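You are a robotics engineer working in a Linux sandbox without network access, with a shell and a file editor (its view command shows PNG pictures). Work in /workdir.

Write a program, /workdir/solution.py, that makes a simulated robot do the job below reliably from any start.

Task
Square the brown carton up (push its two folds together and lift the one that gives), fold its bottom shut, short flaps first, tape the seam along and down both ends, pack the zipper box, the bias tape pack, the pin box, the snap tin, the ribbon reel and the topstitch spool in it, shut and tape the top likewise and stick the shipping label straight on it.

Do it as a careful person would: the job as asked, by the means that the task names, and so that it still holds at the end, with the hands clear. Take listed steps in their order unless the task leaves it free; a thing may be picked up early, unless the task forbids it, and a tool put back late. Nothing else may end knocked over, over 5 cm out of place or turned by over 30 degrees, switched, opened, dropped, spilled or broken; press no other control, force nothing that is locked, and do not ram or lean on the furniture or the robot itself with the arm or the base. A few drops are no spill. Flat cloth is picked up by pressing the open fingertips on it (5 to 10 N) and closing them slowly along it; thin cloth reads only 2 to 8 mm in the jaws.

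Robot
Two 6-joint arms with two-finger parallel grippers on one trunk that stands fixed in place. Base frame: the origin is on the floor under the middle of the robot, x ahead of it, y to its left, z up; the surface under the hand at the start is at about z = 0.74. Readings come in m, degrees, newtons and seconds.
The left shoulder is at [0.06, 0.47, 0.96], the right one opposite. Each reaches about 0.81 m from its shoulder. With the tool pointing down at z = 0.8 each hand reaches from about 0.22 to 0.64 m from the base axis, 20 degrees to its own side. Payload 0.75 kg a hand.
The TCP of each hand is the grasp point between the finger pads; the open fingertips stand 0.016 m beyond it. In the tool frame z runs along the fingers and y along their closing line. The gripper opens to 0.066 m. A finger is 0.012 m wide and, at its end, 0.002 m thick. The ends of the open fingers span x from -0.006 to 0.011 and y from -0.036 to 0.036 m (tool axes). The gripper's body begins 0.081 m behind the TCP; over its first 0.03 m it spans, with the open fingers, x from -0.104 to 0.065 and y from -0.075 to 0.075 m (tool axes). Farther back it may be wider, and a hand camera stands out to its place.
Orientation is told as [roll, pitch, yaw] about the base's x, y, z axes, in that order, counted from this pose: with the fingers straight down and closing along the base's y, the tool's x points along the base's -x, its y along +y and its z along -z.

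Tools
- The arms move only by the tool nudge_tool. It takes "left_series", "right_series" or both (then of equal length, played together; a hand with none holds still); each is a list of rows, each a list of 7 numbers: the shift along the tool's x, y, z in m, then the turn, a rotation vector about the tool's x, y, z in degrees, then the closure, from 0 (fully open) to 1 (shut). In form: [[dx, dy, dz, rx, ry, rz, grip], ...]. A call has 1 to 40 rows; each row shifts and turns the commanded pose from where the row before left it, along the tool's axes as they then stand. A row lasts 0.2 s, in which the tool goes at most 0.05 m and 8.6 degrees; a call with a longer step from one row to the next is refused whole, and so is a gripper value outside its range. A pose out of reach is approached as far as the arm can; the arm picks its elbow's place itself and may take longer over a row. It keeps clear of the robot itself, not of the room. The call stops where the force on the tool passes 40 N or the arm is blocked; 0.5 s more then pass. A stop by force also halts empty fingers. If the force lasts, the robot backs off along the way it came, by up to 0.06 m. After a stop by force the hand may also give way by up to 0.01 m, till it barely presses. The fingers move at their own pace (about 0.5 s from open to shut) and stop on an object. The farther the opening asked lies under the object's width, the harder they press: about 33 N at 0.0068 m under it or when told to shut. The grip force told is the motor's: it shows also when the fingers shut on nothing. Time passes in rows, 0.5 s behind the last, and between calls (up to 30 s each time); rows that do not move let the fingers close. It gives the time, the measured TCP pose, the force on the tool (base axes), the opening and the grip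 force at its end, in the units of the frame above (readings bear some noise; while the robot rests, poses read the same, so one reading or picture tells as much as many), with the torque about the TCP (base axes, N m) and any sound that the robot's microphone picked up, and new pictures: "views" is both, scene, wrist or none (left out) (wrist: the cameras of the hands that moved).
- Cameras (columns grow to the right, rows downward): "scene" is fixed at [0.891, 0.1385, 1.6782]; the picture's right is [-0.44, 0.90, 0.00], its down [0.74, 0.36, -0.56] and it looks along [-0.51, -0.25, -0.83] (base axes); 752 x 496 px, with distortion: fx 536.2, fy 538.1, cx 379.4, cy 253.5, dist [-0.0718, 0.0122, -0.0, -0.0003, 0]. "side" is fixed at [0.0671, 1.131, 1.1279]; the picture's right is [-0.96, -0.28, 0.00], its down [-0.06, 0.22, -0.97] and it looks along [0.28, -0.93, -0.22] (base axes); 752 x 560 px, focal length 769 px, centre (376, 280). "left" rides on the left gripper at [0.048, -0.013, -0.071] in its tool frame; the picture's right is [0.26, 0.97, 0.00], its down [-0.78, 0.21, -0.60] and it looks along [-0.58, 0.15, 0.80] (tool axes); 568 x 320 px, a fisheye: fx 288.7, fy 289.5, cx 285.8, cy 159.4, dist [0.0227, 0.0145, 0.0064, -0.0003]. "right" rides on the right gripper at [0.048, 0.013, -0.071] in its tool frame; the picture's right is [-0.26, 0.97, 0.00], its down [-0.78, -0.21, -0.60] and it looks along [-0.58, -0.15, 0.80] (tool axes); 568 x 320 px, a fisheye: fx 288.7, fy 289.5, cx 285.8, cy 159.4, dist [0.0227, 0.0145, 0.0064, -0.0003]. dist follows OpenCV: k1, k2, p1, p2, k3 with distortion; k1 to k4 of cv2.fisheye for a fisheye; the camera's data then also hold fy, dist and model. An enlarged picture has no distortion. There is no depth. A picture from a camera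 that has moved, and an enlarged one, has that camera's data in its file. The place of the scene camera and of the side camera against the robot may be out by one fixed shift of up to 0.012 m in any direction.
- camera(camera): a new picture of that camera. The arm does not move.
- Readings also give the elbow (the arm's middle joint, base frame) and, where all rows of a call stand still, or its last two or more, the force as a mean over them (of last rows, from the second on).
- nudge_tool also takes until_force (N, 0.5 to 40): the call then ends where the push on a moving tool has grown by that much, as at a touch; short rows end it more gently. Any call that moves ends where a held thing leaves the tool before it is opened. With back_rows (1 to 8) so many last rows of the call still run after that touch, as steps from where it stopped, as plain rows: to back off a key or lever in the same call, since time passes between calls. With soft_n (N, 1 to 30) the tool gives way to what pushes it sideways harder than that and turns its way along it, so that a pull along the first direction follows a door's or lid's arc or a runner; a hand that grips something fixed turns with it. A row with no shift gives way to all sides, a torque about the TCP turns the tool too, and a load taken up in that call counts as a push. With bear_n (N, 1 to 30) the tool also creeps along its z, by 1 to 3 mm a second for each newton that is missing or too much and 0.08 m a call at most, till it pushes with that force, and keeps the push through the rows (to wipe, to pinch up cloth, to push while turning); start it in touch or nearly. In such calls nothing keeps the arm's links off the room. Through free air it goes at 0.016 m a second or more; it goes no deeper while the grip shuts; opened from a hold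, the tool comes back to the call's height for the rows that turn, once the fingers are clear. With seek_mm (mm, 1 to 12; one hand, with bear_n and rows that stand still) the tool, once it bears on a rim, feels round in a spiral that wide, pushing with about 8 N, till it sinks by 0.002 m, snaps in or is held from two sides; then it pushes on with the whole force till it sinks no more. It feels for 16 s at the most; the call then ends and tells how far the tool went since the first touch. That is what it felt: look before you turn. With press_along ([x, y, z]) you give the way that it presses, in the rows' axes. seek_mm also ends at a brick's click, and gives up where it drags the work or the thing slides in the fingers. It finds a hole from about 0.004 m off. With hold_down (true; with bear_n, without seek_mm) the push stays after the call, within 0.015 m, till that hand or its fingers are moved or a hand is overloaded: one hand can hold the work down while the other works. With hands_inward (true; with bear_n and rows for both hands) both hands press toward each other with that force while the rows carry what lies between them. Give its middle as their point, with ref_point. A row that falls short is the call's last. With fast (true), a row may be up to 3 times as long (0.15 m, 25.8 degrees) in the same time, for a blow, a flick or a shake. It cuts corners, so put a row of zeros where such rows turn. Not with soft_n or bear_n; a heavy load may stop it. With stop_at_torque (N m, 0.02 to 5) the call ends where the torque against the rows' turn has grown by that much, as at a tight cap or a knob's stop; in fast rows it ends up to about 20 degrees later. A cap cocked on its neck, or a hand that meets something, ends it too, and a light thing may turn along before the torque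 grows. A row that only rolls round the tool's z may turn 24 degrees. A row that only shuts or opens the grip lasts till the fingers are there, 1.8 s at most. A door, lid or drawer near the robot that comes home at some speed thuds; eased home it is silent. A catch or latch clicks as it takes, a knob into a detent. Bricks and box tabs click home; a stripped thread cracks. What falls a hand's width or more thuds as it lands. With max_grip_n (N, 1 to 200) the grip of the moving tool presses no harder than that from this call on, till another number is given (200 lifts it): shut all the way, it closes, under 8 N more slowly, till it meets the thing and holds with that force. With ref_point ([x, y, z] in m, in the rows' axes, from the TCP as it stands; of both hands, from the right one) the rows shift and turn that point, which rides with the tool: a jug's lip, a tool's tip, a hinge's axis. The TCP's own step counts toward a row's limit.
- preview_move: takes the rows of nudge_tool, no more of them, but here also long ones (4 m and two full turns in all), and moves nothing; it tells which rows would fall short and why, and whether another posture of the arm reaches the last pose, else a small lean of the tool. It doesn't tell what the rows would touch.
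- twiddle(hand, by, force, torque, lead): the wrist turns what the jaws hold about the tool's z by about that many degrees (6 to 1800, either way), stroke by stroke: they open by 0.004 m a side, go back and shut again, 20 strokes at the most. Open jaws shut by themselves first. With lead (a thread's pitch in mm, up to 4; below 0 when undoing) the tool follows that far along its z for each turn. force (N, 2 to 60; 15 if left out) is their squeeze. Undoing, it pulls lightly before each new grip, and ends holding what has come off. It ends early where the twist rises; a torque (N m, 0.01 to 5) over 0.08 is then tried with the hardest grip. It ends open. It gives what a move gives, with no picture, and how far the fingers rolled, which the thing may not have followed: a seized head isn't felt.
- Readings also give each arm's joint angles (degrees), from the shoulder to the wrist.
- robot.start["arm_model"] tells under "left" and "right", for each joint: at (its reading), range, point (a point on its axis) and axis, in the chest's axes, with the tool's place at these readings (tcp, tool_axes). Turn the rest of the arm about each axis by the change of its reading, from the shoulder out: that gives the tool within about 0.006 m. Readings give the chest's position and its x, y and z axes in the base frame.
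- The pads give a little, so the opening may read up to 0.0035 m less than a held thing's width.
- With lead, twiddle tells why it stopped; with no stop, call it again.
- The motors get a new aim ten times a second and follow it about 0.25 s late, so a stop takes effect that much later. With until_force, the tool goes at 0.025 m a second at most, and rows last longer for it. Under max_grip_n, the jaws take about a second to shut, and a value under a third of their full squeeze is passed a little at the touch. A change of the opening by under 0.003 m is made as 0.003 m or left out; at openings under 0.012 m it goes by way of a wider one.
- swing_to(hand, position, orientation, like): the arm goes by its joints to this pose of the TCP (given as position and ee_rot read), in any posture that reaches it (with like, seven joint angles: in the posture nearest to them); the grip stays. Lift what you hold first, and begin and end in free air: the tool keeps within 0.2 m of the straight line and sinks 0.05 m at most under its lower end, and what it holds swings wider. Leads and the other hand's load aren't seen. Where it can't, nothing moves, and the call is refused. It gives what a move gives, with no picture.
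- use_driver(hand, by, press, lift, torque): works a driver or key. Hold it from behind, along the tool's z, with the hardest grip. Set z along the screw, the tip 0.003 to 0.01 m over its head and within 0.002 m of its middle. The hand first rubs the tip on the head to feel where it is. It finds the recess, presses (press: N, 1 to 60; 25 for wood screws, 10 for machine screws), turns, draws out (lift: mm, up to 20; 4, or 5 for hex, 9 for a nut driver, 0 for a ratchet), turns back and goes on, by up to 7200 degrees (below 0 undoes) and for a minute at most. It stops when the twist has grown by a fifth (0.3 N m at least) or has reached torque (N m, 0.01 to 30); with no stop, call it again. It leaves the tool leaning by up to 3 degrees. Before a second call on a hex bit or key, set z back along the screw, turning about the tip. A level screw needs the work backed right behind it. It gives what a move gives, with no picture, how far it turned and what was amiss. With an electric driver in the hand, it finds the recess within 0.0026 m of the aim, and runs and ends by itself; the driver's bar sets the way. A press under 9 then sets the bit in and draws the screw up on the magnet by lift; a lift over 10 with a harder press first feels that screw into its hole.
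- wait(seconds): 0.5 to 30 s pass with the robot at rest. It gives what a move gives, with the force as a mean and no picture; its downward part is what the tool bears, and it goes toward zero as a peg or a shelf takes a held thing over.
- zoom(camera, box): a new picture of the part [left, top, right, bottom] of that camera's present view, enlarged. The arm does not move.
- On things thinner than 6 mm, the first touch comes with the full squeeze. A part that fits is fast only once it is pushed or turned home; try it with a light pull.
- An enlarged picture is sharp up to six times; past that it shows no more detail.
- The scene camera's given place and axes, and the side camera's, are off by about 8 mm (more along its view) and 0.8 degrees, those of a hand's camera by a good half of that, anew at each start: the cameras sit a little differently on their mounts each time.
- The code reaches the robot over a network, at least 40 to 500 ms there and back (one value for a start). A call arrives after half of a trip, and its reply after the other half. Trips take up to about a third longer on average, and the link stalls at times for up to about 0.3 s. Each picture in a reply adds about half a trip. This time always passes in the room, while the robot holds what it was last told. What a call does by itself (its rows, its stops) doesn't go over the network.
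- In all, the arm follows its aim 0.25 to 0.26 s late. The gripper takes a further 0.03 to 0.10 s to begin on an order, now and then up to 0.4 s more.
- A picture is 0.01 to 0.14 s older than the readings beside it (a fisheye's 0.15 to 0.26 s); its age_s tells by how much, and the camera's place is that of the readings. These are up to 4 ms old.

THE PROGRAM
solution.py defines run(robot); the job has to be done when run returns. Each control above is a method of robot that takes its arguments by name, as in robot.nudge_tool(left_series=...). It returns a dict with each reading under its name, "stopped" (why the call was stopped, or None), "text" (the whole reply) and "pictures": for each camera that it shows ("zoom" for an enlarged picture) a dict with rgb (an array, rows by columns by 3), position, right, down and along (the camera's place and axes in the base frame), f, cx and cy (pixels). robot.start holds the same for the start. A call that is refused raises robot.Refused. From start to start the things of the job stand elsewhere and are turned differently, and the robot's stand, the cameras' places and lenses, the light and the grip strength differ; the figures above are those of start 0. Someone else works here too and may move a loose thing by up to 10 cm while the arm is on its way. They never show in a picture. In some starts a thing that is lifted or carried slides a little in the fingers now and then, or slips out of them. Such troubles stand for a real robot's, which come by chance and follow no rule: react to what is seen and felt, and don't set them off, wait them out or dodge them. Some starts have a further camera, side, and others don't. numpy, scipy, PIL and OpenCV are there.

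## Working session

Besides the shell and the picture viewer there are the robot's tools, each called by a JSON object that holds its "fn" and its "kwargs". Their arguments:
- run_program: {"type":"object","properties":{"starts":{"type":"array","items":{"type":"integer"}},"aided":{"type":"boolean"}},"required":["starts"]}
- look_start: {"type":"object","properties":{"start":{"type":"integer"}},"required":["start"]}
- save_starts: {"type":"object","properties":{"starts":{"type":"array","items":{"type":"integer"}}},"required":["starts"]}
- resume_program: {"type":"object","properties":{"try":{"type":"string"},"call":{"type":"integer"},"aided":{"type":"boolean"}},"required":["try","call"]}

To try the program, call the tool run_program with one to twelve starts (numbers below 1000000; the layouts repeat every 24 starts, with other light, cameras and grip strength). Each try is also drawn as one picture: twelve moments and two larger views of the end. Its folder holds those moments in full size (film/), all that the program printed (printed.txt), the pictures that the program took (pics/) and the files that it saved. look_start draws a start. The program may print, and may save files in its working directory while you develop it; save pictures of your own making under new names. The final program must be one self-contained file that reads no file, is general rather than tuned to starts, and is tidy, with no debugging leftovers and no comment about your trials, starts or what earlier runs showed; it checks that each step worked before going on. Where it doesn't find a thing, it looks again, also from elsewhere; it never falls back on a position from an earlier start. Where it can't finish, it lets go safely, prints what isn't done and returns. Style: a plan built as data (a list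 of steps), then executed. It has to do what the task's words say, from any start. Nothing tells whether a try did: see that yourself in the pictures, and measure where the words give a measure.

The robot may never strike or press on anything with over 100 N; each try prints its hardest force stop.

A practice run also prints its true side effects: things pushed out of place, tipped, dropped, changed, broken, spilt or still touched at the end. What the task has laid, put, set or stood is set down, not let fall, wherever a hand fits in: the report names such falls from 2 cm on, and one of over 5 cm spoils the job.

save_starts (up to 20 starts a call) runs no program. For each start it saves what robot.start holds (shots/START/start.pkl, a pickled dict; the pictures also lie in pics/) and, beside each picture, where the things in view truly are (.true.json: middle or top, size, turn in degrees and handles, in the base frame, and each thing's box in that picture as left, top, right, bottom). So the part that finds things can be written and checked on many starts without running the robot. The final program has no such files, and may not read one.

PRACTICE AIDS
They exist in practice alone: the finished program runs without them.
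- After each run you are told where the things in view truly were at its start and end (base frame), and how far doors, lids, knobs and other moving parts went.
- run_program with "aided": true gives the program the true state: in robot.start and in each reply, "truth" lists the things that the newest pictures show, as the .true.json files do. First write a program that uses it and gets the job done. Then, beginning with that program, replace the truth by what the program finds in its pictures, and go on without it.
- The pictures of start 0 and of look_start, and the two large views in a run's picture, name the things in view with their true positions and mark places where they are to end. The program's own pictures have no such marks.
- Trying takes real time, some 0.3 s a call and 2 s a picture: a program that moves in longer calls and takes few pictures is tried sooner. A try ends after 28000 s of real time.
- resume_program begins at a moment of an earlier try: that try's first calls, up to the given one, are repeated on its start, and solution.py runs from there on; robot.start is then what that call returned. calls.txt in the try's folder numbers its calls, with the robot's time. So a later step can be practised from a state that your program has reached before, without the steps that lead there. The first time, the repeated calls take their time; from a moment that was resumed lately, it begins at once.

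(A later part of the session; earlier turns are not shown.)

```bash
cd /workdir; cat dev/harness.py; cat dev/L; cat dev/pk.py; cat dev/lib.py | head -60; ls runs | tail -8; ls runs/072_start4 | head -30
```

```text
"""dev loader: truth eyes that also record the pictures, per-step pickles"""
import sys,os,pickle,traceback,cv2
sys.path.insert(0,'/workdir/dev')
from dbg import *
import dbg, job
from job import *
class Cheat:
    def __init__(s,rig): s.rig=rig; s.dry=type(rig.robot).__name__=='Fake'
    def look(s,tag,P,size=.3,cams=SIDES,side=False,**info):
        b=s.rig
        if s.dry: return
        pics={}; T={}
        for c in cams:
            pics[c]=b.call('camera',camera=c)['pictures'][c]; T.update(b.Tnow)
        for c in ('scene','side')[:1+side] if P is not None else ():
            if c in b.fixed:
                try: pics[c]=b.snap(P,size,c,say=False)['pictures']['zoom']; T.update(b.Tnow)
                except b.robot.Refused: pass
        b.Tnow=T
        pics={c:dict(p,rgb=cv2.imencode('.png',p['rgb'])[1]) for c,p in pics.items()}
        pickle.dump(dict(tag=tag,pics=pics,T=T,Tall=b.T,info=info,arms={h:dict(p=a.p,R=a.R,q=a.q,width=a.width,way=a.way,force=a.force) for h,a in b.arms.items()}),open(f'look{b.n:04d}.pkl','wb'))
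    def note(s,t):
        if not s.dry: print('     ',t)
    def gather(s): s.look('survey',None)
    def layout(s):
        b=s.rig
        if not s.dry: b.snap(vec(.48,-.58,.77),.2,say=False); b.snap(vec(.62,.15,.8),.2,say=False)
        else: b.T.setdefault('red tape gun',dict(centre=GUNS(b.T),yaw=10))
        spots=[Frame((x,y,TABLE),0) for x,y in ((.36,.53),(.36,.61),(.36,.69),(.45,.53),(.45,.61),(.45,.69))]
        return {n:s.frame(n) for n in SIZES},s.frame('brown carton'),s.label(None,False),s.gun(None,False),spots
    def frame(s,n): t=s.rig.T[n]; return Frame(vec(*t['centre'][:2],TABLE),t['yaw'])
    def item(s,name,guess,side):
        if s.dry: return guess
        s.look('item',guess.origin,.12,(side,),name=name,hand=side,guess=(guess.origin,guess.yaw))
        if name not in s.rig.Tnow: print('   not seen',name); return None
        f=s.frame(name); t=s.rig.T[name]; print('   item',name,f_(np.array(t['centre'])*1000),'off',f_((f.origin-guess.origin)*1000),'yaw',t['yaw'],'tilt',t['tilt'])
        return f
    def spot(s,name):
        s.look('spot',None,name=name); return s.frame(name) if name in s.rig.Tnow else None
    def flat(s,old,shear):
        if s.dry: return getattr(s.rig.job,'dry_flat',old),shear
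        s.look('flat',old(.08,0,.03),.33,guess=(old.origin,old.yaw)); b=s.rig; b.say()
        return s.frame('brown carton'),b.Tnow.get('brown carton left wall',b.Tnow.get('brown carton right wall'))['now']
    def carton(s,old,rim,state):
        if s.dry: return old
        s.look('carton',old.origin+Z*rim*.7,.25,SIDES if state!='packing' else ('right',),side=state in('taped','labelled'),state=state,rim=rim,guess=(old.origin,old.yaw)); b=s.rig; b.say(); t=b.T['brown carton']; C=rot(Z*t['yaw'])
        f=Frame(np.array(t['centre'])*vec(1,1,0)+C@vec(0,.044 if state=='lying' else .087 if t['centre'][2]>.85 else -.087,TABLE),t['yaw'])
        print('   carton',state,f_(f.origin*1000),f.yaw,' '.join(n[:3]+'('+f_(f.local(np.array(t['centre']))*1000)+' t%d)'%t['tilt'] for n,t in b.Tnow.items() if n in (*SIZES,'shipping label') and np.abs(f.local(np.array(t['centre']))).max()<.12))
        if f.gap(old)>.08: raise Setback('carton lost')
        return f
    def gun(s,old,look=True):
        if look: s.look('gun',old.origin,.2,('right',))
        t=s.rig.T['red tape gun']
        if not s.dry: print('   gun',t['centre'],t['yaw'],t['tilt'])
        return Frame(vec(*t['centre'][:2],.769),t['yaw'])
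    def label(s,old,look=True):
        if look: s.look('label',old.origin,.15,('left',))
        t=s.rig.T['shipping label']; return Frame(t['centre'],t['yaw']+90)
    def roller(s,guess):
        if s.dry: return guess
        s.look('roller',s.rig.right.p+s.rig.right.R@guess*.5,.25); return gun_in_tool(s.rig,GUN_TO_TOOL)[1]
    def peek(s,tag,*cams):
        if s.dry: return
        b=s.rig; j=b.job; r=b.right
        s.look('peek',j.carton(0,0,j.rim*.7) if j.rim else j.flat(.05,0,.05),.25,cams,what=tag)
        if r.weight:
            L=lambda v:f_((j.carton.local(r.p+r.R@v)-Z*(j.rim+.004))*1000)
            print(f'   [{b.n}] {tag}: read',L(j.roller),'true',L(gun_in_tool(b,GUN_TO_TOOL,False)[1]) if 'red tape gun' in b.Tnow else '?')
        else: b.rep('left',tag,None,TIP); b.rep('right','',None,TIP); b.say()
def GUNS(T):
    l=T['shipping label']['centre']; return [.456+(l[0]-.62),-.546+(l[1]-.21)*.67,.769]
def drive(robot,*a,**k):
    if type(robot).__name__=='Fake': return drive_(robot,*a,**k)
    out=sys.stdout; sys.stdout=open('log.txt','w',buffering=1)
    try: drive_(robot,*a,**k)
    finally: sys.stdout.close(); sys.stdout=out
    L=open('log.txt').read().split('\n'); print([l for l in L if l.startswith('==')][-1]); print(L[-2][:200])
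def drive_(robot,steps,state=None,setup=None,eyes=Cheat):
    if state and state.endswith('.pkl'):
        d=pickle.load(open('/workdir/runs/'+state,'rb')); b=DRig.__new__(DRig); b.__dict__.update(d['rig']); b.robot=robot
        if type(robot).__name__=='Fake': robot.adopt(b)
        elif 'left_position' in robot.start: b.note(robot.start)
        j=Job(b,eyes(b)); j.__dict__.update(d['job'])
    else:
        b=dbg.begin(robot,state); j=Job(b,eyes(b))
    b.job=j
    if setup: setup(j)
    for k,(name,*args) in enumerate(steps):
        print(f'== {name} {args} call {b.n} t={getattr(b,"reply",{}).get("t",0):.0f}')
        if j.eyes.dry: scene(j,name)
        if j.eyes.dry: j.holds=lambda *a:True
        for attempt in range(3):
            try: getattr(j,name)(*args); break
            except Exception as e:
                if isinstance(e,Setback) and name in('pack','clear_table') and attempt<2: print('   SETBACK',e); continue
                traceback.print_exc(limit=-3,file=sys.stdout); return
        if not j.eyes.dry:
            pickle.dump(dict(rig={k:v for k,v in b.__dict__.items() if k not in('robot','reply','job')},job={k:v for k,v in j.__dict__.items() if k not in('rig','eyes','left','right')}),open(f's{b.n}.pkl','wb'))
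    print('== end call',b.n)
def scene(j,name):
    geom.OBST.clear(); geom.PAY.clear(); f=j.carton
    if name in('tape_seam','return_gun'): geom.PAY['right']=(geom.GUN-GUN_GRIP)@GUN_TO_TOOL
    if j.label is not None:
        obst(feeder=(j.label(.026,0,-.0375),(.06,.059,.037),j.label.R))
        if name not in('take_gun','tape_seam','return_gun'): obst(roll=(j.gun(.0365,.0095,0),(.04,.04,.029)),handle=(j.gun(-.09,-.017,0),(.06,.011,.018),j.gun.R))
    if name=='line_up':
        places=[Frame((x,y,TABLE),yaw) for x in (.46,.475,.49,.505) for y in np.arange(-.23,-.04,.01) for yaw in (-90,-97,-104,-111)]
        g=max(places,key=lambda p:min(j.room_at(p),.025)-.02*p.gap(j.flat)-.00003*abs(p.yaw-j.flat.yaw)); print('   goal',g.origin,g.yaw,'room %.3f'%j.room_at(g),'from',j.flat.origin,j.flat.yaw,'%.3f'%j.room_at(j.flat))
        o=j.eyes.flat; n=[0]
        def flat(old,sh):
            n[0]+=1; return (old if n[0]==1 else g),sh
        j.eyes.flat=flat
    if name=='square_up':
        o=j.lift_fold
        def lf(h): o(h); j.shear=77
        j.lift_fold=lf
    if name=='stand_up': obst(**{f'f{s}':(BENCH(0,s*.087,.227),(.12,.002,.0415),BENCH.R) for s in(1,-1)})
    if j.rim is None: return
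    h=j.rim/2
    if name in('pack','crease_short_flaps','fold_short_flaps'):
        obst(**{f'w{s}':(f(0,s*.087,h),(.12,.002,h),f.R) for s in(1,-1)})
    elif name!='turn_over': obst(box=(f(0,0,h),(.124,.089,h),f.R))
    if name=='pack': obst(**{f'e{s}':(f(s*.122,0,.092),(.002,.083,.092),f.R) for s in(1,-1)})
    if name in('pack','crease_short_flaps','fold_short_flaps'):
        a=-49 if j.rim<.15 else 0
        obst(**{f'f{s}':(j.flap_point(True,s,a,.0415),(.12,.002,.0415),f.R@rot(X*s*a)) for s in(1,-1)})
#!/bin/bash
# dev/L RUN [from] [to]
cat /workdir/runs/$1*/log.txt | sed -n "/== ${2:-}/,/== ${3:-zzz}/p" | sed 's/gun([^)]*)//; s/(the readings are.*//' | cut -c1-${W:-140}
"""python3 dev/pk.py COLS WIDTH run/lookN[:cams] ..."""
import sys,pickle,cv2,glob,numpy as np
cols,w=int(sys.argv[1]),int(sys.argv[2]); ims=[]
for a in sys.argv[3:]:
    a,_,cams=a.partition(':'); r,n=a.split('/'); d=pickle.load(open(glob.glob(f'/workdir/runs/{r}*/look{int(n):04d}.pkl')[0],'rb'))
    for c,p in d['pics'].items():
        if cams and c not in cams.split(','): continue
        im=cv2.imdecode(p['rgb'],1)[:,:,::-1]; h=int(w*.6); s=min(w/im.shape[1],h/im.shape[0]); im=cv2.resize(im,None,fx=s,fy=s,interpolation=cv2.INTER_AREA)
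        t=np.zeros((h,w,3),np.uint8); t[:im.shape[0],:im.shape[1]]=im[:h,:w]; cv2.putText(t,f'{n} {c}',(4,14),0,.45,(0,255,255),1); ims.append(t)
while len(ims)%cols: ims.append(ims[0]*0)
cv2.imwrite('/tmp/m.png',np.vstack([np.hstack(ims[i:i+cols]) for i in range(0,len(ims),cols)]))
import numpy as np, time, os, pickle
from scipy.spatial.transform import Rotation as Rot
R0=np.diag([-1.,1.,-1.])
def rpy2R(e): return Rot.from_euler('xyz',e,degrees=True).as_matrix()@R0
def R2rpy(R): return Rot.from_matrix(R@R0).as_euler('xyz',degrees=True)
def rv(R): return Rot.from_matrix(R).as_rotvec(degrees=True)
def rot(v): return Rot.from_rotvec(np.array(v,float),degrees=True).as_matrix()
def unit(v): v=np.array(v,float); return v/np.linalg.norm(v)
def frame(z,y=None,x=None):
    z=unit(z)
    if y is not None:
        y=np.array(y,float); y=unit(y-z*(y@z)); return np.c_[np.cross(y,z),y,z]
    x=np.array(x,float); x=unit(x-z*(x@z)); return np.c_[x,np.cross(z,x),z]
class Bot:
    def __init__(s,robot):
        s.r=robot; s.last=robot.start; s.n=0
        s.cmd={h:s.meas(h) for h in ('left','right')}
        s.g={'left':0.,'right':0.}
    def meas(s,h): return np.array(s.last[h+'_position']),rpy2R(s.last[h+'_ee_rot'])
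    def rep(s,h,tag='',q=False):
        p,R=s.meas(h); c,C=s.cmd[h]
        f=lambda v:','.join('%d'%round(x) for x in v)
        print(f"[{s.n}]{tag} {h[0]} p={f(p*1000)} e={f((p-c)*1000)} r={f(rv(R@C.T))} F={f(s.last[h+'_wrist_force'])} w={s.last[h+'_width']*1000:.0f}"+(f" q={f(s.last[h+'_joint angles'])}" if q else ''))
    def move(s,left=None,right=None,step=.03,turn=7.,views='none',hold=0,**kw):
        W={h:(w if isinstance(w,list) else [w]) for h,w in (('left',left),('right',right)) if w is not None}
        K=max(len(w) for w in W.values()); P={h:[(*s.cmd[h],s.g[h])] for h in W}
        for k in range(K):
            tg={}
            for h,w in W.items():
                a=P[h][-1]; b=list(w[min(k,len(w)-1)])+[None]*3
                tg[h]=tuple(a[i] if b[i] is None else b[i] for i in range(3))
            n=int(max(1,max(np.ceil(max(np.linalg.norm(tg[h][0]-P[h][-1][0])/step,np.linalg.norm(rv(P[h][-1][1].T@tg[h][1]))/turn)-1e-6) for h in W)))
            for h in W:
                a=P[h][-1]; b=tg[h]; w=rv(a[1].T@b[1])
                for i in range(1,n+1): P[h].append((a[0]+(np.array(b[0])-a[0])*i/n,a[1]@rot(w*i/n),b[2]))
        for h in W: P[h]+= [P[h][-1]]*hold
        N=len(P[h])-1
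        for i0 in range(0,N,40):
            i1=min(N,i0+40); args={}
            for h in W:
                args[h+'_series']=[[*map(float,a[1].T@(b[0]-a[0])),*map(float,rv(a[1].T@b[1])),float(b[2])] for a,b in zip(P[h][i0:i1],P[h][i0+1:i1+1])]
            s.last=s.r.nudge_tool(views=views if i1==N else 'none',**args,**kw); s.n+=1
            for ln in s.last['text'].split('\n'):
                if not any(ln.startswith(k) for k in ('t:','left_','right_','chest','stopped','stops so')) and 'joints allow' not in ln and ln.strip(): print('   NOTE',s.n,ln[:260])
            for h in W: s.cmd[h]=P[h][i1][:2]; s.g[h]=P[h][i1][2]
            if s.last['stopped']:
                print('STOP',s.last['stopped'][:90])
                for h in W: s.cmd[h]=s.meas(h)
                break
        return s.last
    def cam(s,c):
        s.n+=1; return s.r.camera(camera=c)
    def zoom(s,c,b):
        s.n+=1; return s.r.zoom(camera=c,box=[float(v) for v in b])
    def wait(s,t):
        s.n+=1; s.last=s.r.wait(seconds=t); return s.last
SH={'left':np.array([.06,.47,.96]),'right':np.array([.06,-.47,.96])}
def ik(h,p,R,flip=False):
    """readings (waist, shoulder, elbow, roll, pitch, wrist) or None"""
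    w=np.array(p)-.2*R[:,2]-SH[h]; az=np.arctan2(w[1],w[0]); r=np.hypot(w[0],w[1]); d=np.hypot(r,w[2])
070_start4
070_start6
071_start0
072_start0
072_start10
072_start16
072_start4
072_start6
calls.txt
film
film.png
log.txt
look0003.pkl
look0006.pkl
look0009.pkl
look0016.pkl
look0030.pkl
look0044.pkl
look0058.pkl
look0072.pkl
look0085.pkl
look0092.pkl
look0099.pkl
look0106.pkl
look0117.pkl
look0124.pkl
look0127.pkl
look0135.pkl
look0140.pkl
look0143.pkl
look0152.pkl
look0160.pkl
look0165.pkl
look0171.pkl
look0177.pkl
look0183.pkl
look0192.pkl
look0199.pkl
```

```bash
cd /workdir; W=170 dev/L 072_start4 square_up | head -90
```

```text
== square_up [] call 99 t=169
   [106] T carton(488,-212,742 yaw -111.0 tilt 0)  bb=0 fb=0 lb=0 lw=2 rb=0 rw=2
[117]floor -0.0030 height 0.007 landed 0.0032 l p=385,-169,742 e=4,-9,21 r=-2,-1,0 F=-3,8,12 w=0
[117] r p=353,-473,884 e=-2,0,-2 r=0,0,0 F=0,0,2 w=66
   [117] T carton(505,-230,742 yaw -115.0 tilt 0)  bb=0 fb=0 lb=0 lw=2 rb=0 rw=2
[124]lifted l p=390,-168,742 e=10,-8,21 r=-2,-1,0 F=0,3,10 w=0
[124] r p=370,-438,803 e=-1,-3,-1 r=0,0,0 F=2,-7,-4 w=66
   [124] T carton(511,-222,742 yaw -114.0 tilt 0)  bb=0 fb=0 lb=0 lw=14 rb=0 rw=14
[127]far l p=393,-167,742 e=13,-7,21 r=-2,-1,0 F=1,2,9 w=0
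[127] r p=486,-191,874 e=6,-1,15 r=1,-2,-1 F=-10,-10,17 w=65
   [127] T carton(527,-202,742 yaw -110.0 tilt 0)  bb=0 bt=0 fb=0 rb=2 rt=0 rw=135
   [135] T carton(527,-202,742 yaw -110.0 tilt 0)  bb=0 bt=0 lb=0 lw=74 rb=1 rw=74
== stand_up [] call 135 t=227
[140]flaps l p=423,-61,842 e=0,0,0 r=0,0,0 F=-2,5,2 w=66
[140] r p=337,-293,844 e=0,0,0 r=0,0,0 F=0,0,2 w=66
   [140] T carton(527,-202,742 yaw -110.0 tilt 0)  bb=0 fb=0 lb=0 lw=74 rb=1 rw=74
[143]pinched l p=483,-77,836 e=8,5,0 r=0,0,1 F=-2,8,3 w=2
[143] r p=393,-315,836 e=1,-3,0 r=1,-1,-1 F=1,-1,3 w=3
   [143] T carton(530,-218,744 yaw -112.0 tilt 2)  bb=0 fb=2 lb=5 lw=90 rb=-4 rw=90
== fold_short_flaps [] call 148 t=255
   [152] T carton(366,-202,876 yaw -44.0 tilt 90)  bb=0 fb=1 lb=-6 lw=85 rb=19 rw=85
   carton open 426,-139,740 -44.0 
== crease_short_flaps [] call 156 t=276
   [160] T carton(366,-202,876 yaw -44.0 tilt 90)  bb=-1 fb=-1 lb=56 lw=87 rb=56 rw=87
   carton short folded 426,-139,740 -44.0 
   STOP 164 stopped in row 4 (right hand): the held thing left the tool; the commanded pose is now the measured one
[165]shut l p=305,236,1038 e=-1,2,-1 r=0,0,0 F=-1,1,-1 w=66
[165] r p=520,-207,886 e=0,0,0 r=0,0,0 F=-1,1,0 w=41
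   [165] T carton(370,-208,876 yaw -42.0 tilt 90)  bb=0 bt=1 fb=-1 rb=138 rt=0 rw=86
[171]shut l p=305,236,1039 e=0,2,0 r=0,0,0 F=-1,0,-1 w=66
[171] r p=348,-46,888 e=-1,2,-2 r=0,0,0 F=-1,0,4 w=21
   [171] T carton(356,-194,876 yaw -43.0 tilt 90)  bb=0 bt=1 fb=-1 lb=154 lt=0 lw=87
== fold_long_flaps [0] call 173 t=307
   [177] T carton(349,-187,876 yaw -43.0 tilt 90)  bb=0 fb=-1 lb=105 lw=87 rb=76 rw=87
   carton creased 408,-123,740 -43.0 
[183]pinched l p=486,-61,989 e=1,1,1 r=0,0,0 F=-4,3,-1 w=0
[183] r p=386,-223,971 e=1,1,4 r=0,-1,1 F=-6,-1,3 w=2
   [183] T carton(375,-206,877 yaw -47.0 tilt 90)  bb=0 fb=0 lb=84 lw=87 rb=76 rw=87
   STOP 189 stopped in row 8 (left hand): the force on the tool passed its limit at 45 N 
   [192] T carton(392,-232,876 yaw -37.0 tilt 90)  bb=14 fb=3 lb=84 lw=90 rb=78 rw=90
   carton both held 444,-163,740 -37.0 
   [199] T carton(379,-279,876 yaw -27.0 tilt 90)  bb=16 fb=0 lb=85 lw=91 rb=78 rw=91
   carton held 418,-201,740 -27.0 
== take_gun [] call 199 t=344
   gun [0.456, -0.646, 0.769] 10.0 0
[207]over gun l p=465,-116,992 e=53,22,87 r=-8,-3,7 F=0,2,10 w=66
[207] r p=411,-670,808 e=0,0,0 r=0,0,0 F=0,0,2 w=65
   [207] T carton(378,-280,876 yaw -27.0 tilt 90)   bb=17 fb=0 lb=85 lw=91 rb=78
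== tape_seam [] call 212 t=376
      gun: roller 546,-266,898 in tool 208,45,-4 turn 1,4,2 w -42,-91,7 phi 47
   STOP 218 stopped in row 3 (right hand): the arm was blocked; the commanded pose is now the measured one
   [220] dab 0.000 -0.022 lag 0.013: read 123,-7,-20 true 129,-9,-29
   [225] dab -0.000 -0.007 lag 0.013: read 123,-5,-4 true 130,-7,-14
   [230] dab -0.000 0.008 lag 0.004: read 114,-5,17 true 119,-6,8
   [232] dab 0.009 0.008 lag 0.010: read 111,-5,16 true 114,-4,9
   [237] dab 0.012 0.020 lag 0.004: read 102,-6,25 true 106,-6,17
   [239] dab 0.012 0.020 lag 0.004: read 102,-6,25 true 106,-5,18
   [245] half: read 22,-11,1 true 10,-8,10
   NOTE 246 left hand out of reach, approached as far as the arm can: row 5 (row 5: the arm is stretched; short by 0.012 m and 0.0 degrees)
   STOP 247 stopped in row 17 (left hand): the force on the tool passed its limit at 40 N 
   [249] end: read -122,-13,2 true -144,1,23
   [253] dab 0.000 0.024 lag 0.001: read -95,-11,20 true -119,2,38
   [255] dab 0.012 0.024 lag 0.001: read -83,-12,21 true -105,1,41
   [260] dab 0.012 0.012 lag 0.001: read -83,-11,9 true -107,2,28
   [262] dab 0.012 0.012 lag 0.001: read -83,-12,9 true -108,2,26
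   [267] dab 0.012 0.000 lag 0.000: read -82,-12,-4 true -107,3,15
   [269] dab 0.012 0.000 lag 0.000: read -82,-12,-4 true -108,3,13
   [274] dab 0.012 -0.016 lag 0.002: read -84,-10,-18 true -109,4,0
   [276] dab 0.012 -0.016 lag 0.002: read -84,-10,-18 true -111,5,-2
   [281] dab 0.012 -0.032 lag 0.001: read -83,-11,-34 true -109,3,-17
   [283] dab 0.012 -0.032 lag 0.001: read -83,-11,-34 true -109,1,-17
== return_gun [] call 286 t=474
   gun [0.459, -0.644, 0.769] 11.0 0
== turn_over [] call 295 t=503
   [300] T carton(276,-215,876 yaw -33.0 tilt 90)  bb=8 fb=0 lb=85 lw=91 rb=75 rw=91
   carton taped 323,-142,740 -33.0 
Traceback (most recent call last):
  File "/workdir/dev/job.py", line 557, in turn_over
    self.look_at_carton('taped')
    ~~~~~~~~~~~~~~~~~~~^^^^^^^^^
  File "/workdir/dev/job.py", line 157, in look_at_carton
    self.carton = self.eyes.carton(self.carton, self.rim, state)
                  ~~~~~~~~~~~~~~~~^^^^^^^^^^^^^^^^^^^^^^^^^^^^^^
  File "/workdir/dev/harness.py", line 49, in carton
    if f.gap(old)>.08: raise Setback('carton lost')
                       ^^^^^^^^^^^^^^^^^^^^^^^^^^^^
core.Setback: carton lost
```

```bash
cd /workdir; W=170 dev/L 072_start0 line_up | head -60; echo; W=170 dev/L 072_start10 square_up stand_up | head -60
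```

```text
== line_up [] call 67 t=112
   [71] T carton(405,-165,742 yaw -70.0 tilt 0)  bb=0 fb=0 ft=0 lb=0 lt=0 lw=2
   [78] T carton(480,-148,742 yaw -88.0 tilt 0)  bb=0 bt=0 fb=0 lb=0 lt=0 lw=2
   [85] T carton(484,-149,742 yaw -104.0 tilt 0)  bb=0 bt=0 fb=0 lb=0 lt=0 lw=2
   [92] T carton(495,-180,742 yaw -105.0 tilt 0)  bb=0 bt=0 fb=0 lb=0 lw=2
== square_up [] call 92 t=153
   [99] T carton(497,-178,742 yaw -105.0 tilt 0)  bb=0 bt=0 fb=0 lb=0 lt=0 lw=2
   [106] T carton(493,-185,742 yaw -105.0 tilt 0)  bb=0 bt=0 fb=0 lb=0 lt=0 lw=2
[118]floor 0.0000 height 0.007 landed 0.0102 l p=387,-155,752 e=7,-10,28 r=-2,-1,-1 F=-3,8,14 w=0
[118] r p=387,-459,881 e=-1,0,-2 r=0,0,0 F=0,0,1 w=66
   [118] T carton(511,-202,742 yaw -107.0 tilt 0)   bb=0 bt=0 fb=0 lb=0 lw=2
[125]lifted l p=391,-156,755 e=11,-11,31 r=-3,-2,0 F=-8,14,22 w=0
[125] r p=402,-430,798 e=1,-12,-5 r=-1,-1,-1 F=4,-14,-8 w=66
   [125] T carton(507,-194,803 yaw -105.0 tilt 25)  bb=0 bt=0 fb=-2 lb=3 lw=2 rt=0
[128]far l p=391,-151,742 e=11,-6,18 r=-2,-1,0 F=0,4,10 w=0
[128] r p=489,-175,858 e=5,-11,0 r=0,0,-1 F=-12,-17,8 w=66
   [128] T carton(592,-42,761 yaw -111.0 tilt 9)  bb=0 bt=0 fb=0 rb=0 rt=0 rw=32
   [136] T carton(589,-45,742 yaw -111.0 tilt 0)  bb=0 fb=0 lb=0 lw=2 rb=0 rt=0
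Traceback (most recent call last):
  File "/workdir/dev/core.py", line 199, in move
    self.add_rows(rows, {side: self.arms[side].command(*between(starts[side], ends[side], step / count))
                               ~~~~~~~~~~~~~~~~~~~~~~~^^^^^^^^^^^^^^^^^^^^^^^^^^^^^^^^^^^^^^^^^^^^^^^^^^
  File "/workdir/dev/core.py", line 148, in command
    q = self.solve(p, R, self.goal_q)
  File "/workdir/dev/core.py", line 144, in solve
    raise Setback(f'the {self.side} arm does not reach {np.round(p, 3)}')
core.Setback: the right arm does not reach [0.616 0.038 0.841]

== square_up [] call 236 t=404
   [243] T carton(480,-133,742 yaw -107.0 tilt 0)  bb=0 fb=0 lb=0 lw=2 rb=0 rw=2
   [250] T carton(484,-130,742 yaw -111.0 tilt 0)  bb=0 fb=0 lb=0 lw=2 rb=0 rw=2
   [257] T carton(478,-148,742 yaw -109.0 tilt 0)  bb=0 fb=0 lb=0 lw=2 rb=0 rw=2
[268]floor 0.0037 height 0.007 landed 0.0024 l p=372,-108,748 e=4,-8,20 r=-2,-1,0 F=-6,8,16 w=0
[268] r p=351,-414,882 e=-2,0,-2 r=0,0,-1 F=0,0,2 w=66
   [268] T carton(495,-166,742 yaw -112.0 tilt 0)  bb=0 fb=0 lb=0 lw=2 rb=0 rw=2
[275]lifted l p=375,-109,748 e=6,-8,21 r=-2,-2,0 F=-4,6,15 w=0
[275] r p=369,-374,800 e=-1,1,-3 r=0,1,0 F=3,-1,-5 w=66
   [275] T carton(498,-165,742 yaw -111.0 tilt 0)  bb=0 fb=0 lb=0 lw=18 rb=0 rw=18
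[278]far l p=387,-102,747 e=19,-2,20 r=-2,-2,1 F=3,6,15 w=0
[278] r p=482,-132,880 e=12,-6,23 r=1,-2,-1 F=-12,-18,22 w=66
   [278] T carton(520,-142,742 yaw -103.0 tilt 0)  bb=0 fb=0 lb=0 rb=2 rt=0 rw=135
   [286] T carton(508,-138,742 yaw -103.0 tilt 0)  bb=0 fb=0 lb=0 lw=75 rb=1 rw=75
== stand_up [] call 286 t=488
```

```bash
cd /workdir; W=170 dev/L 072_start10 turn_over | head -40; echo; W=170 dev/L 072_start16 turn_over | head -40; grep -h -A9 'landed' runs/0{69,70,71,72}*/log.txt | grep -E 'landed|T carton' | awk '/landed/{printf "\n%s %s %s %s %s %s", $1,$2,$3,$4,$5,$6} /T carton/{ for(i=1;i<=NF;i++) if($i ~ /^(lw|rw)=/){printf " %s",$i; break}; printf "(t%s",$7}'
```

```text
== turn_over [] call 439 t=772
   [444] T carton(379,-223,876 yaw -44.0 tilt 90)  bb=90 fb=90 lb=90 lw=87 rb=90 rw=87
   carton taped 439,-160,740 -44.0 
[449]before l p=404,0,777 e=0,0,0 r=0,0,0 F=-3,4,0 w=50
[449] r p=570,-204,825 e=1,-2,-3 r=0,0,0 F=6,0,-2 w=0
   [449] T carton(364,-193,877 yaw -49.0 tilt 90)  bt=0 lt=2 lw=87 rb=90 rt=0 rw=87
[452]in l p=439,-34,766 e=-3,3,-11 r=1,0,-1 F=-8,11,0 w=49
[452] r p=571,-207,828 e=8,-10,0 r=0,0,-1 F=10,-4,-1 w=0
   [452] T carton(365,-190,876 yaw -52.0 tilt 85)  bt=0 lt=33 lw=87 rb=90 rt=4 rw=87
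[454]pinch l p=440,-36,768 e=-2,1,-9 r=2,-1,-1 F=-8,10,-1 w=5
[454] r p=571,-208,828 e=8,-11,0 r=0,0,-1 F=10,-6,0 w=0
   [454] T carton(363,-194,881 yaw -51.0 tilt 87)  bt=2 lt=29 lw=87 rb=90 rt=2 rw=87
   [463] T carton(418,-145,742 yaw -24.0 tilt 0)  bb=90 bt=1 lb=90 lt=12 lw=87 rb=90
   carton lying 436,-105,740 -24.0 
[468]pinch l p=408,-24,914 e=1,-1,-1 r=0,0,0 F=-2,2,1 w=3
[468] r p=309,-276,1096 e=0,0,4 r=0,-1,0 F=2,1,-1 w=66
   [468] T carton(412,-143,747 yaw -24.0 tilt 2)  bb=90 bt=1 ft=1 lb=90 lt=12 lw=87
Traceback (most recent call last):
  File "/workdir/dev/core.py", line 199, in move
    self.add_rows(rows, {side: self.arms[side].command(*between(starts[side], ends[side], step / count))
                               ~~~~~~~~~~~~~~~~~~~~~~~^^^^^^^^^^^^^^^^^^^^^^^^^^^^^^^^^^^^^^^^^^^^^^^^^^
  File "/workdir/dev/core.py", line 148, in command
    q = self.solve(p, R, self.goal_q)
  File "/workdir/dev/core.py", line 144, in solve
    raise Setback(f'the {self.side} arm does not reach {np.round(p, 3)}')
core.Setback: the left arm does not reach [ 0.369 -0.101  0.987]

== turn_over [] call 258 t=438
   [263] T carton(391,-225,876 yaw -39.0 tilt 90)  bb=90 fb=88 lb=90 lt=0 lw=87 rb=90
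   carton taped 446,-157,740 -39.0 
[268]before l p=396,-1,774 e=0,0,0 r=0,0,0 F=-2,3,1 w=50
[268] r p=580,-192,827 e=2,-4,-1 r=0,0,0 F=6,0,-2 w=0
   [268] T carton(371,-193,877 yaw -46.0 tilt 90)  bt=1 lb=90 lt=2 lw=87 rb=90 rt=0 rw=87
[271]in l p=431,-32,768 e=-6,2,-9 r=1,0,-1 F=-12,14,1 w=49
[271] r p=585,-198,835 e=13,-16,7 r=0,-1,-2 F=12,-7,0 w=0
   [271] T carton(380,-183,880 yaw -52.0 tilt 90)  bt=0 lb=90 lt=30 lw=87 rb=90 rt=0 rw=87
[273]pinch l p=435,-33,770 e=-2,2,-7 r=1,0,0 F=-7,7,0 w=0
[273] r p=582,-194,835 e=9,-11,7 r=0,-1,-1 F=9,-5,-1 w=0
   [273] T carton(376,-173,876 yaw -55.0 tilt 86)  bt=0 lb=90 lt=30 lw=87 rb=90 rw=87
   [282] T carton(400,-188,876 yaw -54.0 tilt 90)  bb=90 fb=88 lb=90 lt=13 lw=87 rb=90 rw=87
   carton lying 436,-162,740 -54.0 
[287]pinch l p=453,-76,914 e=0,-1,-1 r=0,0,0 F=-4,4,2 w=0
[287] r p=310,-277,1096 e=0,0,3 r=0,0,0 F=0,0,1 w=66
   [287] T carton(397,-269,876 yaw -51.0 tilt 90)  bb=90 bt=0 fb=88 lb=90 lt=13 lw=87
[289]down l p=332,-168,897 e=0,-1,-1 r=0,0,0 F=-2,6,0 w=0
[289] r p=310,-277,1097 e=0,0,4 r=0,-1,0 F=1,1,0 w=66
   [289] T carton(396,-276,876 yaw -50.0 tilt 90)  bb=90 fb=88 ft=0 lb=90 lt=13 lw=87
== spread_long_flaps [] call 291 t=500
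   [295] T carton(397,-277,876 yaw -50.0 tilt 90)  bb=90 fb=88 ft=0 lb=90 lw=87 rb=90 rw=87
   carton open 464,-221,740 -50.0 
   STOP 297 stopped in row 4 (right hand): the force on the tool passed its limit at 47 N 
   [305] T carton(392,-188,876 yaw -50.0 tilt 90)  bb=90 fb=88 lb=89 lt=13 lw=87 rb=89
   carton open 459,-132,740 -50.0 
   STOP 307 stopped in row 4 (right hand): the force on the tool passed its limit at 47 N 
   [315] T carton(422,-164,871 yaw -52.0 tilt 88)  bb=90 fb=88 lb=89 lt=13 lw=87 rb=89
   carton open 491,-110,740 -52.0 
   STOP 317 stopped in row 4 (right hand): the force on the tool passed its limit at 43 N 
   STOP 324 stopped in row 12 (left hand): the force on the tool passed its limit at 40 N 
   [329] T carton(435,-165,871 yaw -68.0 tilt 88)  bb=90 fb=88 ft=-28 lb=90 lt=13 lw=87 rb=90 rw=87
   carton spread 516,-132,740 -68.0 
Traceback (most recent call last):
  File "/workdir/dev/job.py", line 620, in spread_long_flaps
    self.look_at_carton('spread')
    ~~~~~~~~~~~~~~~~~~~^^^^^^^^^^
  File "/workdir/dev/job.py", line 157, in look_at_carton
    self.carton = self.eyes.carton(self.carton, self.rim, state)
                  ~~~~~~~~~~~~~~~~^^^^^^^^^^^^^^^^^^^^^^^^^^^^^^

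height 0.007 landed 0.0013  
[108]landed l p=388,-149,753 e=3,-4,9 r=-1,-1,0 F=-4,7,6 lw=2(t0) lw=2(t0)
height 0.005 landed 0.0027  
[140]landed l p=383,-144,745 e=5,-5,11 r=-1,-1,0 F=-2,5,6 lw=2(t0) lw=2(t0)
height 0.009 landed 0.0035  
[187]landed l p=384,-159,746 e=-1,-6,12 r=-1,-1,0 F=-4,5,8 lw=4(t0) lw=4(t0)
height 0.007 landed 0.0035  
[234]landed l p=381,-150,746 e=3,-4,12 r=-1,-1,0 F=-3,7,10 lw=2(t0) lw=3(t0)
height 0.004 landed 0.0040  
[288]landed l p=385,-163,746 e=-1,-7,12 r=-2,-1,0 F=-1,0,6 lw=3(t0) lw=4(t0)
height 0.01 landed 0.0034  
[349]landed l p=384,-154,746 e=3,-5,11 r=-1,0,0 F=-4,7,9 lw=2(t0) lw=2(t0)
[118]floor 0.0000 height 0.007 landed 0.0102 lw=2(t0) lw=2(t25) rw=32(t9) lw=2(t0)
[268]floor 0.0037 height 0.007 landed 0.0024 lw=2(t0) lw=18(t0) rw=135(t0) lw=75(t0)
[91]floor 0.0012 height 0.007 landed 0.0024 lw=2(t0) lw=15(t0) rw=135(t0) lw=73(t0)
[117]floor -0.0030 height 0.007 landed 0.0032 lw=2(t0) lw=14(t0) rw=135(t0) lw=74(t0)
```

```bash
cd /workdir; W=150 dev/L 072_start10 line_up square_up | head -30; W=150 dev/L 072_start10 clear_table line_up | grep -v item | head; grep -c . runs/072_start10/log.txt; grep '==' runs/072_start10/log.txt runs/072_start16/log.txt
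```

```text
== line_up [] call 197 t=336
   [201] T carton(373,-135,742 yaw -68.0 tilt 0)  bb=0 fb=0 lb=0 lt=0 lw=2 rb=0
   [208] T carton(482,-106,742 yaw -62.0 tilt 0)  bb=0 fb=0 lb=0 lt=0 lw=2 rb=0
   [215] T carton(491,-110,742 yaw -83.0 tilt 0)  bb=0 fb=0 lb=0 lw=2 rb=0 rw=2
   [222] T carton(495,-111,742 yaw -102.0 tilt 0)  bb=0 fb=0 lb=0 lw=2 rb=0 rw=2
   [229] T carton(497,-108,742 yaw -109.0 tilt 0)  bb=0 fb=0 lb=0 lw=2 rb=0 rw=2
   [236] T carton(476,-140,742 yaw -106.0 tilt 0)  bb=0 fb=0 lb=0 lw=2 rb=0 rw=2
== square_up [] call 236 t=404
== clear_table [] call 11 t=10
      shut 0.0527
      shut 0.0494
      shut 0.0437
      shut 0.0007
      missed 0.0007
      shut 0.0000
      missed 0.0000
      shut 0.0000
      missed 0.0000
160
runs/072_start10/log.txt:== survey [] call 0 t=0
runs/072_start10/log.txt:== clear_table [] call 11 t=10
runs/072_start10/log.txt:== line_up [] call 197 t=336
runs/072_start10/log.txt:== square_up [] call 236 t=404
runs/072_start10/log.txt:== stand_up [] call 286 t=488
runs/072_start10/log.txt:== fold_short_flaps [] call 299 t=517
runs/072_start10/log.txt:== crease_short_flaps [] call 307 t=538
runs/072_start10/log.txt:== fold_long_flaps [0] call 324 t=571
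runs/072_start10/log.txt:== take_gun [] call 350 t=612
runs/072_start10/log.txt:== tape_seam [] call 364 t=647
runs/072_start10/log.txt:== return_gun [] call 430 t=740
runs/072_start10/log.txt:== turn_over [] call 439 t=772
runs/072_start16/log.txt:== survey [] call 0 t=0
runs/072_start16/log.txt:== clear_table [] call 11 t=10
runs/072_start16/log.txt:== line_up [] call 53 t=84
runs/072_start16/log.txt:== square_up [] call 64 t=101
runs/072_start16/log.txt:== stand_up [] call 108 t=172
runs/072_start16/log.txt:== fold_short_flaps [] call 121 t=198
runs/072_start16/log.txt:== crease_short_flaps [] call 129 t=219
runs/072_start16/log.txt:== fold_long_flaps [0] call 146 t=252
runs/072_start16/log.txt:== take_gun [] call 172 t=289
runs/072_start16/log.txt:== tape_seam [] call 185 t=320
runs/072_start16/log.txt:== return_gun [] call 249 t=407
runs/072_start16/log.txt:== turn_over [] call 258 t=438
runs/072_start16/log.txt:== spread_long_flaps [] call 291 t=500
```

```bash
cd /workdir; python3 dev/pk.py 3 520 072_start16/268 072_start16/271 072_start16/273 072_start10/449 072_start10/452 072_start10/454; cat dev/x_flip.py
```

```text
import sys
sys.path.insert(0,'/workdir/dev')
from dbg import *
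tip=vec(0,0,.016); H=45
GRIP=vec(-.05,-.017,-.005); ROLLER=vec(.141,-.05,0); NOSE=vec(.153,-.05,-.029); GT=np.diag([1.,-1,-1]); UP=rot(Z*-90)@rot(Y*90)
def gpose(P,G,pt,grip=None): return (P+G@(GRIP-pt),G@GT,grip)
def run(robot):
    b=begin(robot,'gunback'); L,Rr=b.left,b.right; print(b.T['bias tape pack']['centre'])
    # ---- flip
    t=b.T['brown carton']; yaw=t['yaw']; o=np.array(t['centre'])*vec(1,1,0)+rot(Z*yaw)@vec(0,.087,0)
    if t['centre'][2]<.8: yaw=-35; o=vec(.46,-.135,0)
    def body(o,yaw,th,dz=0):
        return vec(o[0],o[1],.74+dz+.0945*abs(cosd(th))+.089*abs(sind(th))),rot(Z*yaw)@rot(X*th)
    def hold(o,yaw,th,p,R,g,dz=0):
        m,B=body(o,yaw,th,dz); return (m+B@p,B@R,g)
    m,B=body(o,yaw,0); obst(tube=(m,(.124,.089,.0945),B))
    RA=attitude(yaw+90,25,0); A=lambda z:at(m+B@vec(.02,.04,.0945+z),RA,tip,1)
    PL=attitude(0,60,0); lp=lambda x:vec(x,.09,-.0495)
    b.swing(['left'],right=(A(.07)[0]-B@Y*.12,RA,1),left=hold(o,yaw,0,lp(-.2)+Z*.15,PL,.25))
    b.move(right=A(.05),left=hold(o,yaw,0,lp(-.17)+Z*.02,PL,.25))
    b.move(right=A(-.02),speed=.06,free=()); b.rep('right','anchor',None,tip)
    b.move(left=hold(o,yaw,0,lp(-.15),PL,.25),speed=.08); b.rep('left','before',q=True); b.call('camera',camera='left')
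    b.snap(m,.25,'side'); b.snap(m,.25)
    b.move(left=hold(o,yaw,0,lp(-.12),PL,.25),speed=.05,free=()); b.rep('left','in')
    for dy in (-.012,-.025,.015,0):
        p=A(-.02); b.move(right=(p[0]+B@Y*dy,p[1]),speed=.03,free=()); b.rep('right','dy%.3f'%dy,None,tip); b.rep('left'); b.snap(m,.25,'side'); print({k[13:]:v['now'] for k,v in b.Tnow.items() if 'top flap' in k})
        if b.T['brown carton left top flap']['now']>4: break
    b.move(left=hold(o,yaw,0,lp(-.102),PL,.25),speed=.05,free=())
    b.rep('left','in'); b.move(left=(None,None,1),rest=3,free=()); b.rep('left','pinch'); b.snap(m,.25,'side')
    if L.width<.002: return
    b.move(right=[A(.06),(A(.08)[0]-B@Y*.2,RA)])
    obst(tube=None)
    o2=vec(.425,-.135,0); y2=H-90
    b.move(left=[hold(o+(o2-o)*k,yaw+(y2-yaw)*k,90*k,lp(-.11),PL,1,.004*min(1,8*k,8-8*k)) for k in np.linspace(0,1,13)[1:]],speed=.1,spin=25,free=(),rest=2); b.rep('left','lying',q=True); b.snap(m,.25)
    b.move(left=(None,None,.6),rest=2,free=()); b.move(left=hold(o2,y2,90,lp(-.17),PL,.6),speed=.08); b.snap(m,.25)
    b.save('lying')
    m,B=body(o2,y2,90); obst(tube=(m,(.124,.089,.0945),B))
    PR=rot(X*180)@attitude(0,45,0); rp=lambda d:vec(-.07-d,.087,-.075-d)
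    b.move(left=(L.p+vec(-.04,.1,.06),))
    p=hold(o2,y2,90,rp(.09),PR,.4); b.swing(left=(p[0]+Z*.04,p[1],.4))
    b.move(left=[hold(o2,y2,90,rp(.04),PR,.4)]); b.call('camera',camera='left'); obst(tube=None)
    b.move(left=[hold(o2,y2,90,rp(0),PR,.4)],speed=.08); b.move(left=(None,None,1),rest=3,free=()); b.rep('left','pinch',q=True)
    b.move(left=[hold(o2,y2,th,rp(0),PR,1,.004*(th<179)) for th in np.linspace(90,180,12)[1:]],speed=.1,spin=25,free=(),rest=2); b.rep('left','up',q=True); b.snap(m,.25)
    b.move(left=(None,None,.6),rest=2,free=()); b.move(left=hold(o2,y2,180,rp(.06),PR,.6),speed=.08); b.snap(m,.25)
    b.save('upright')
```

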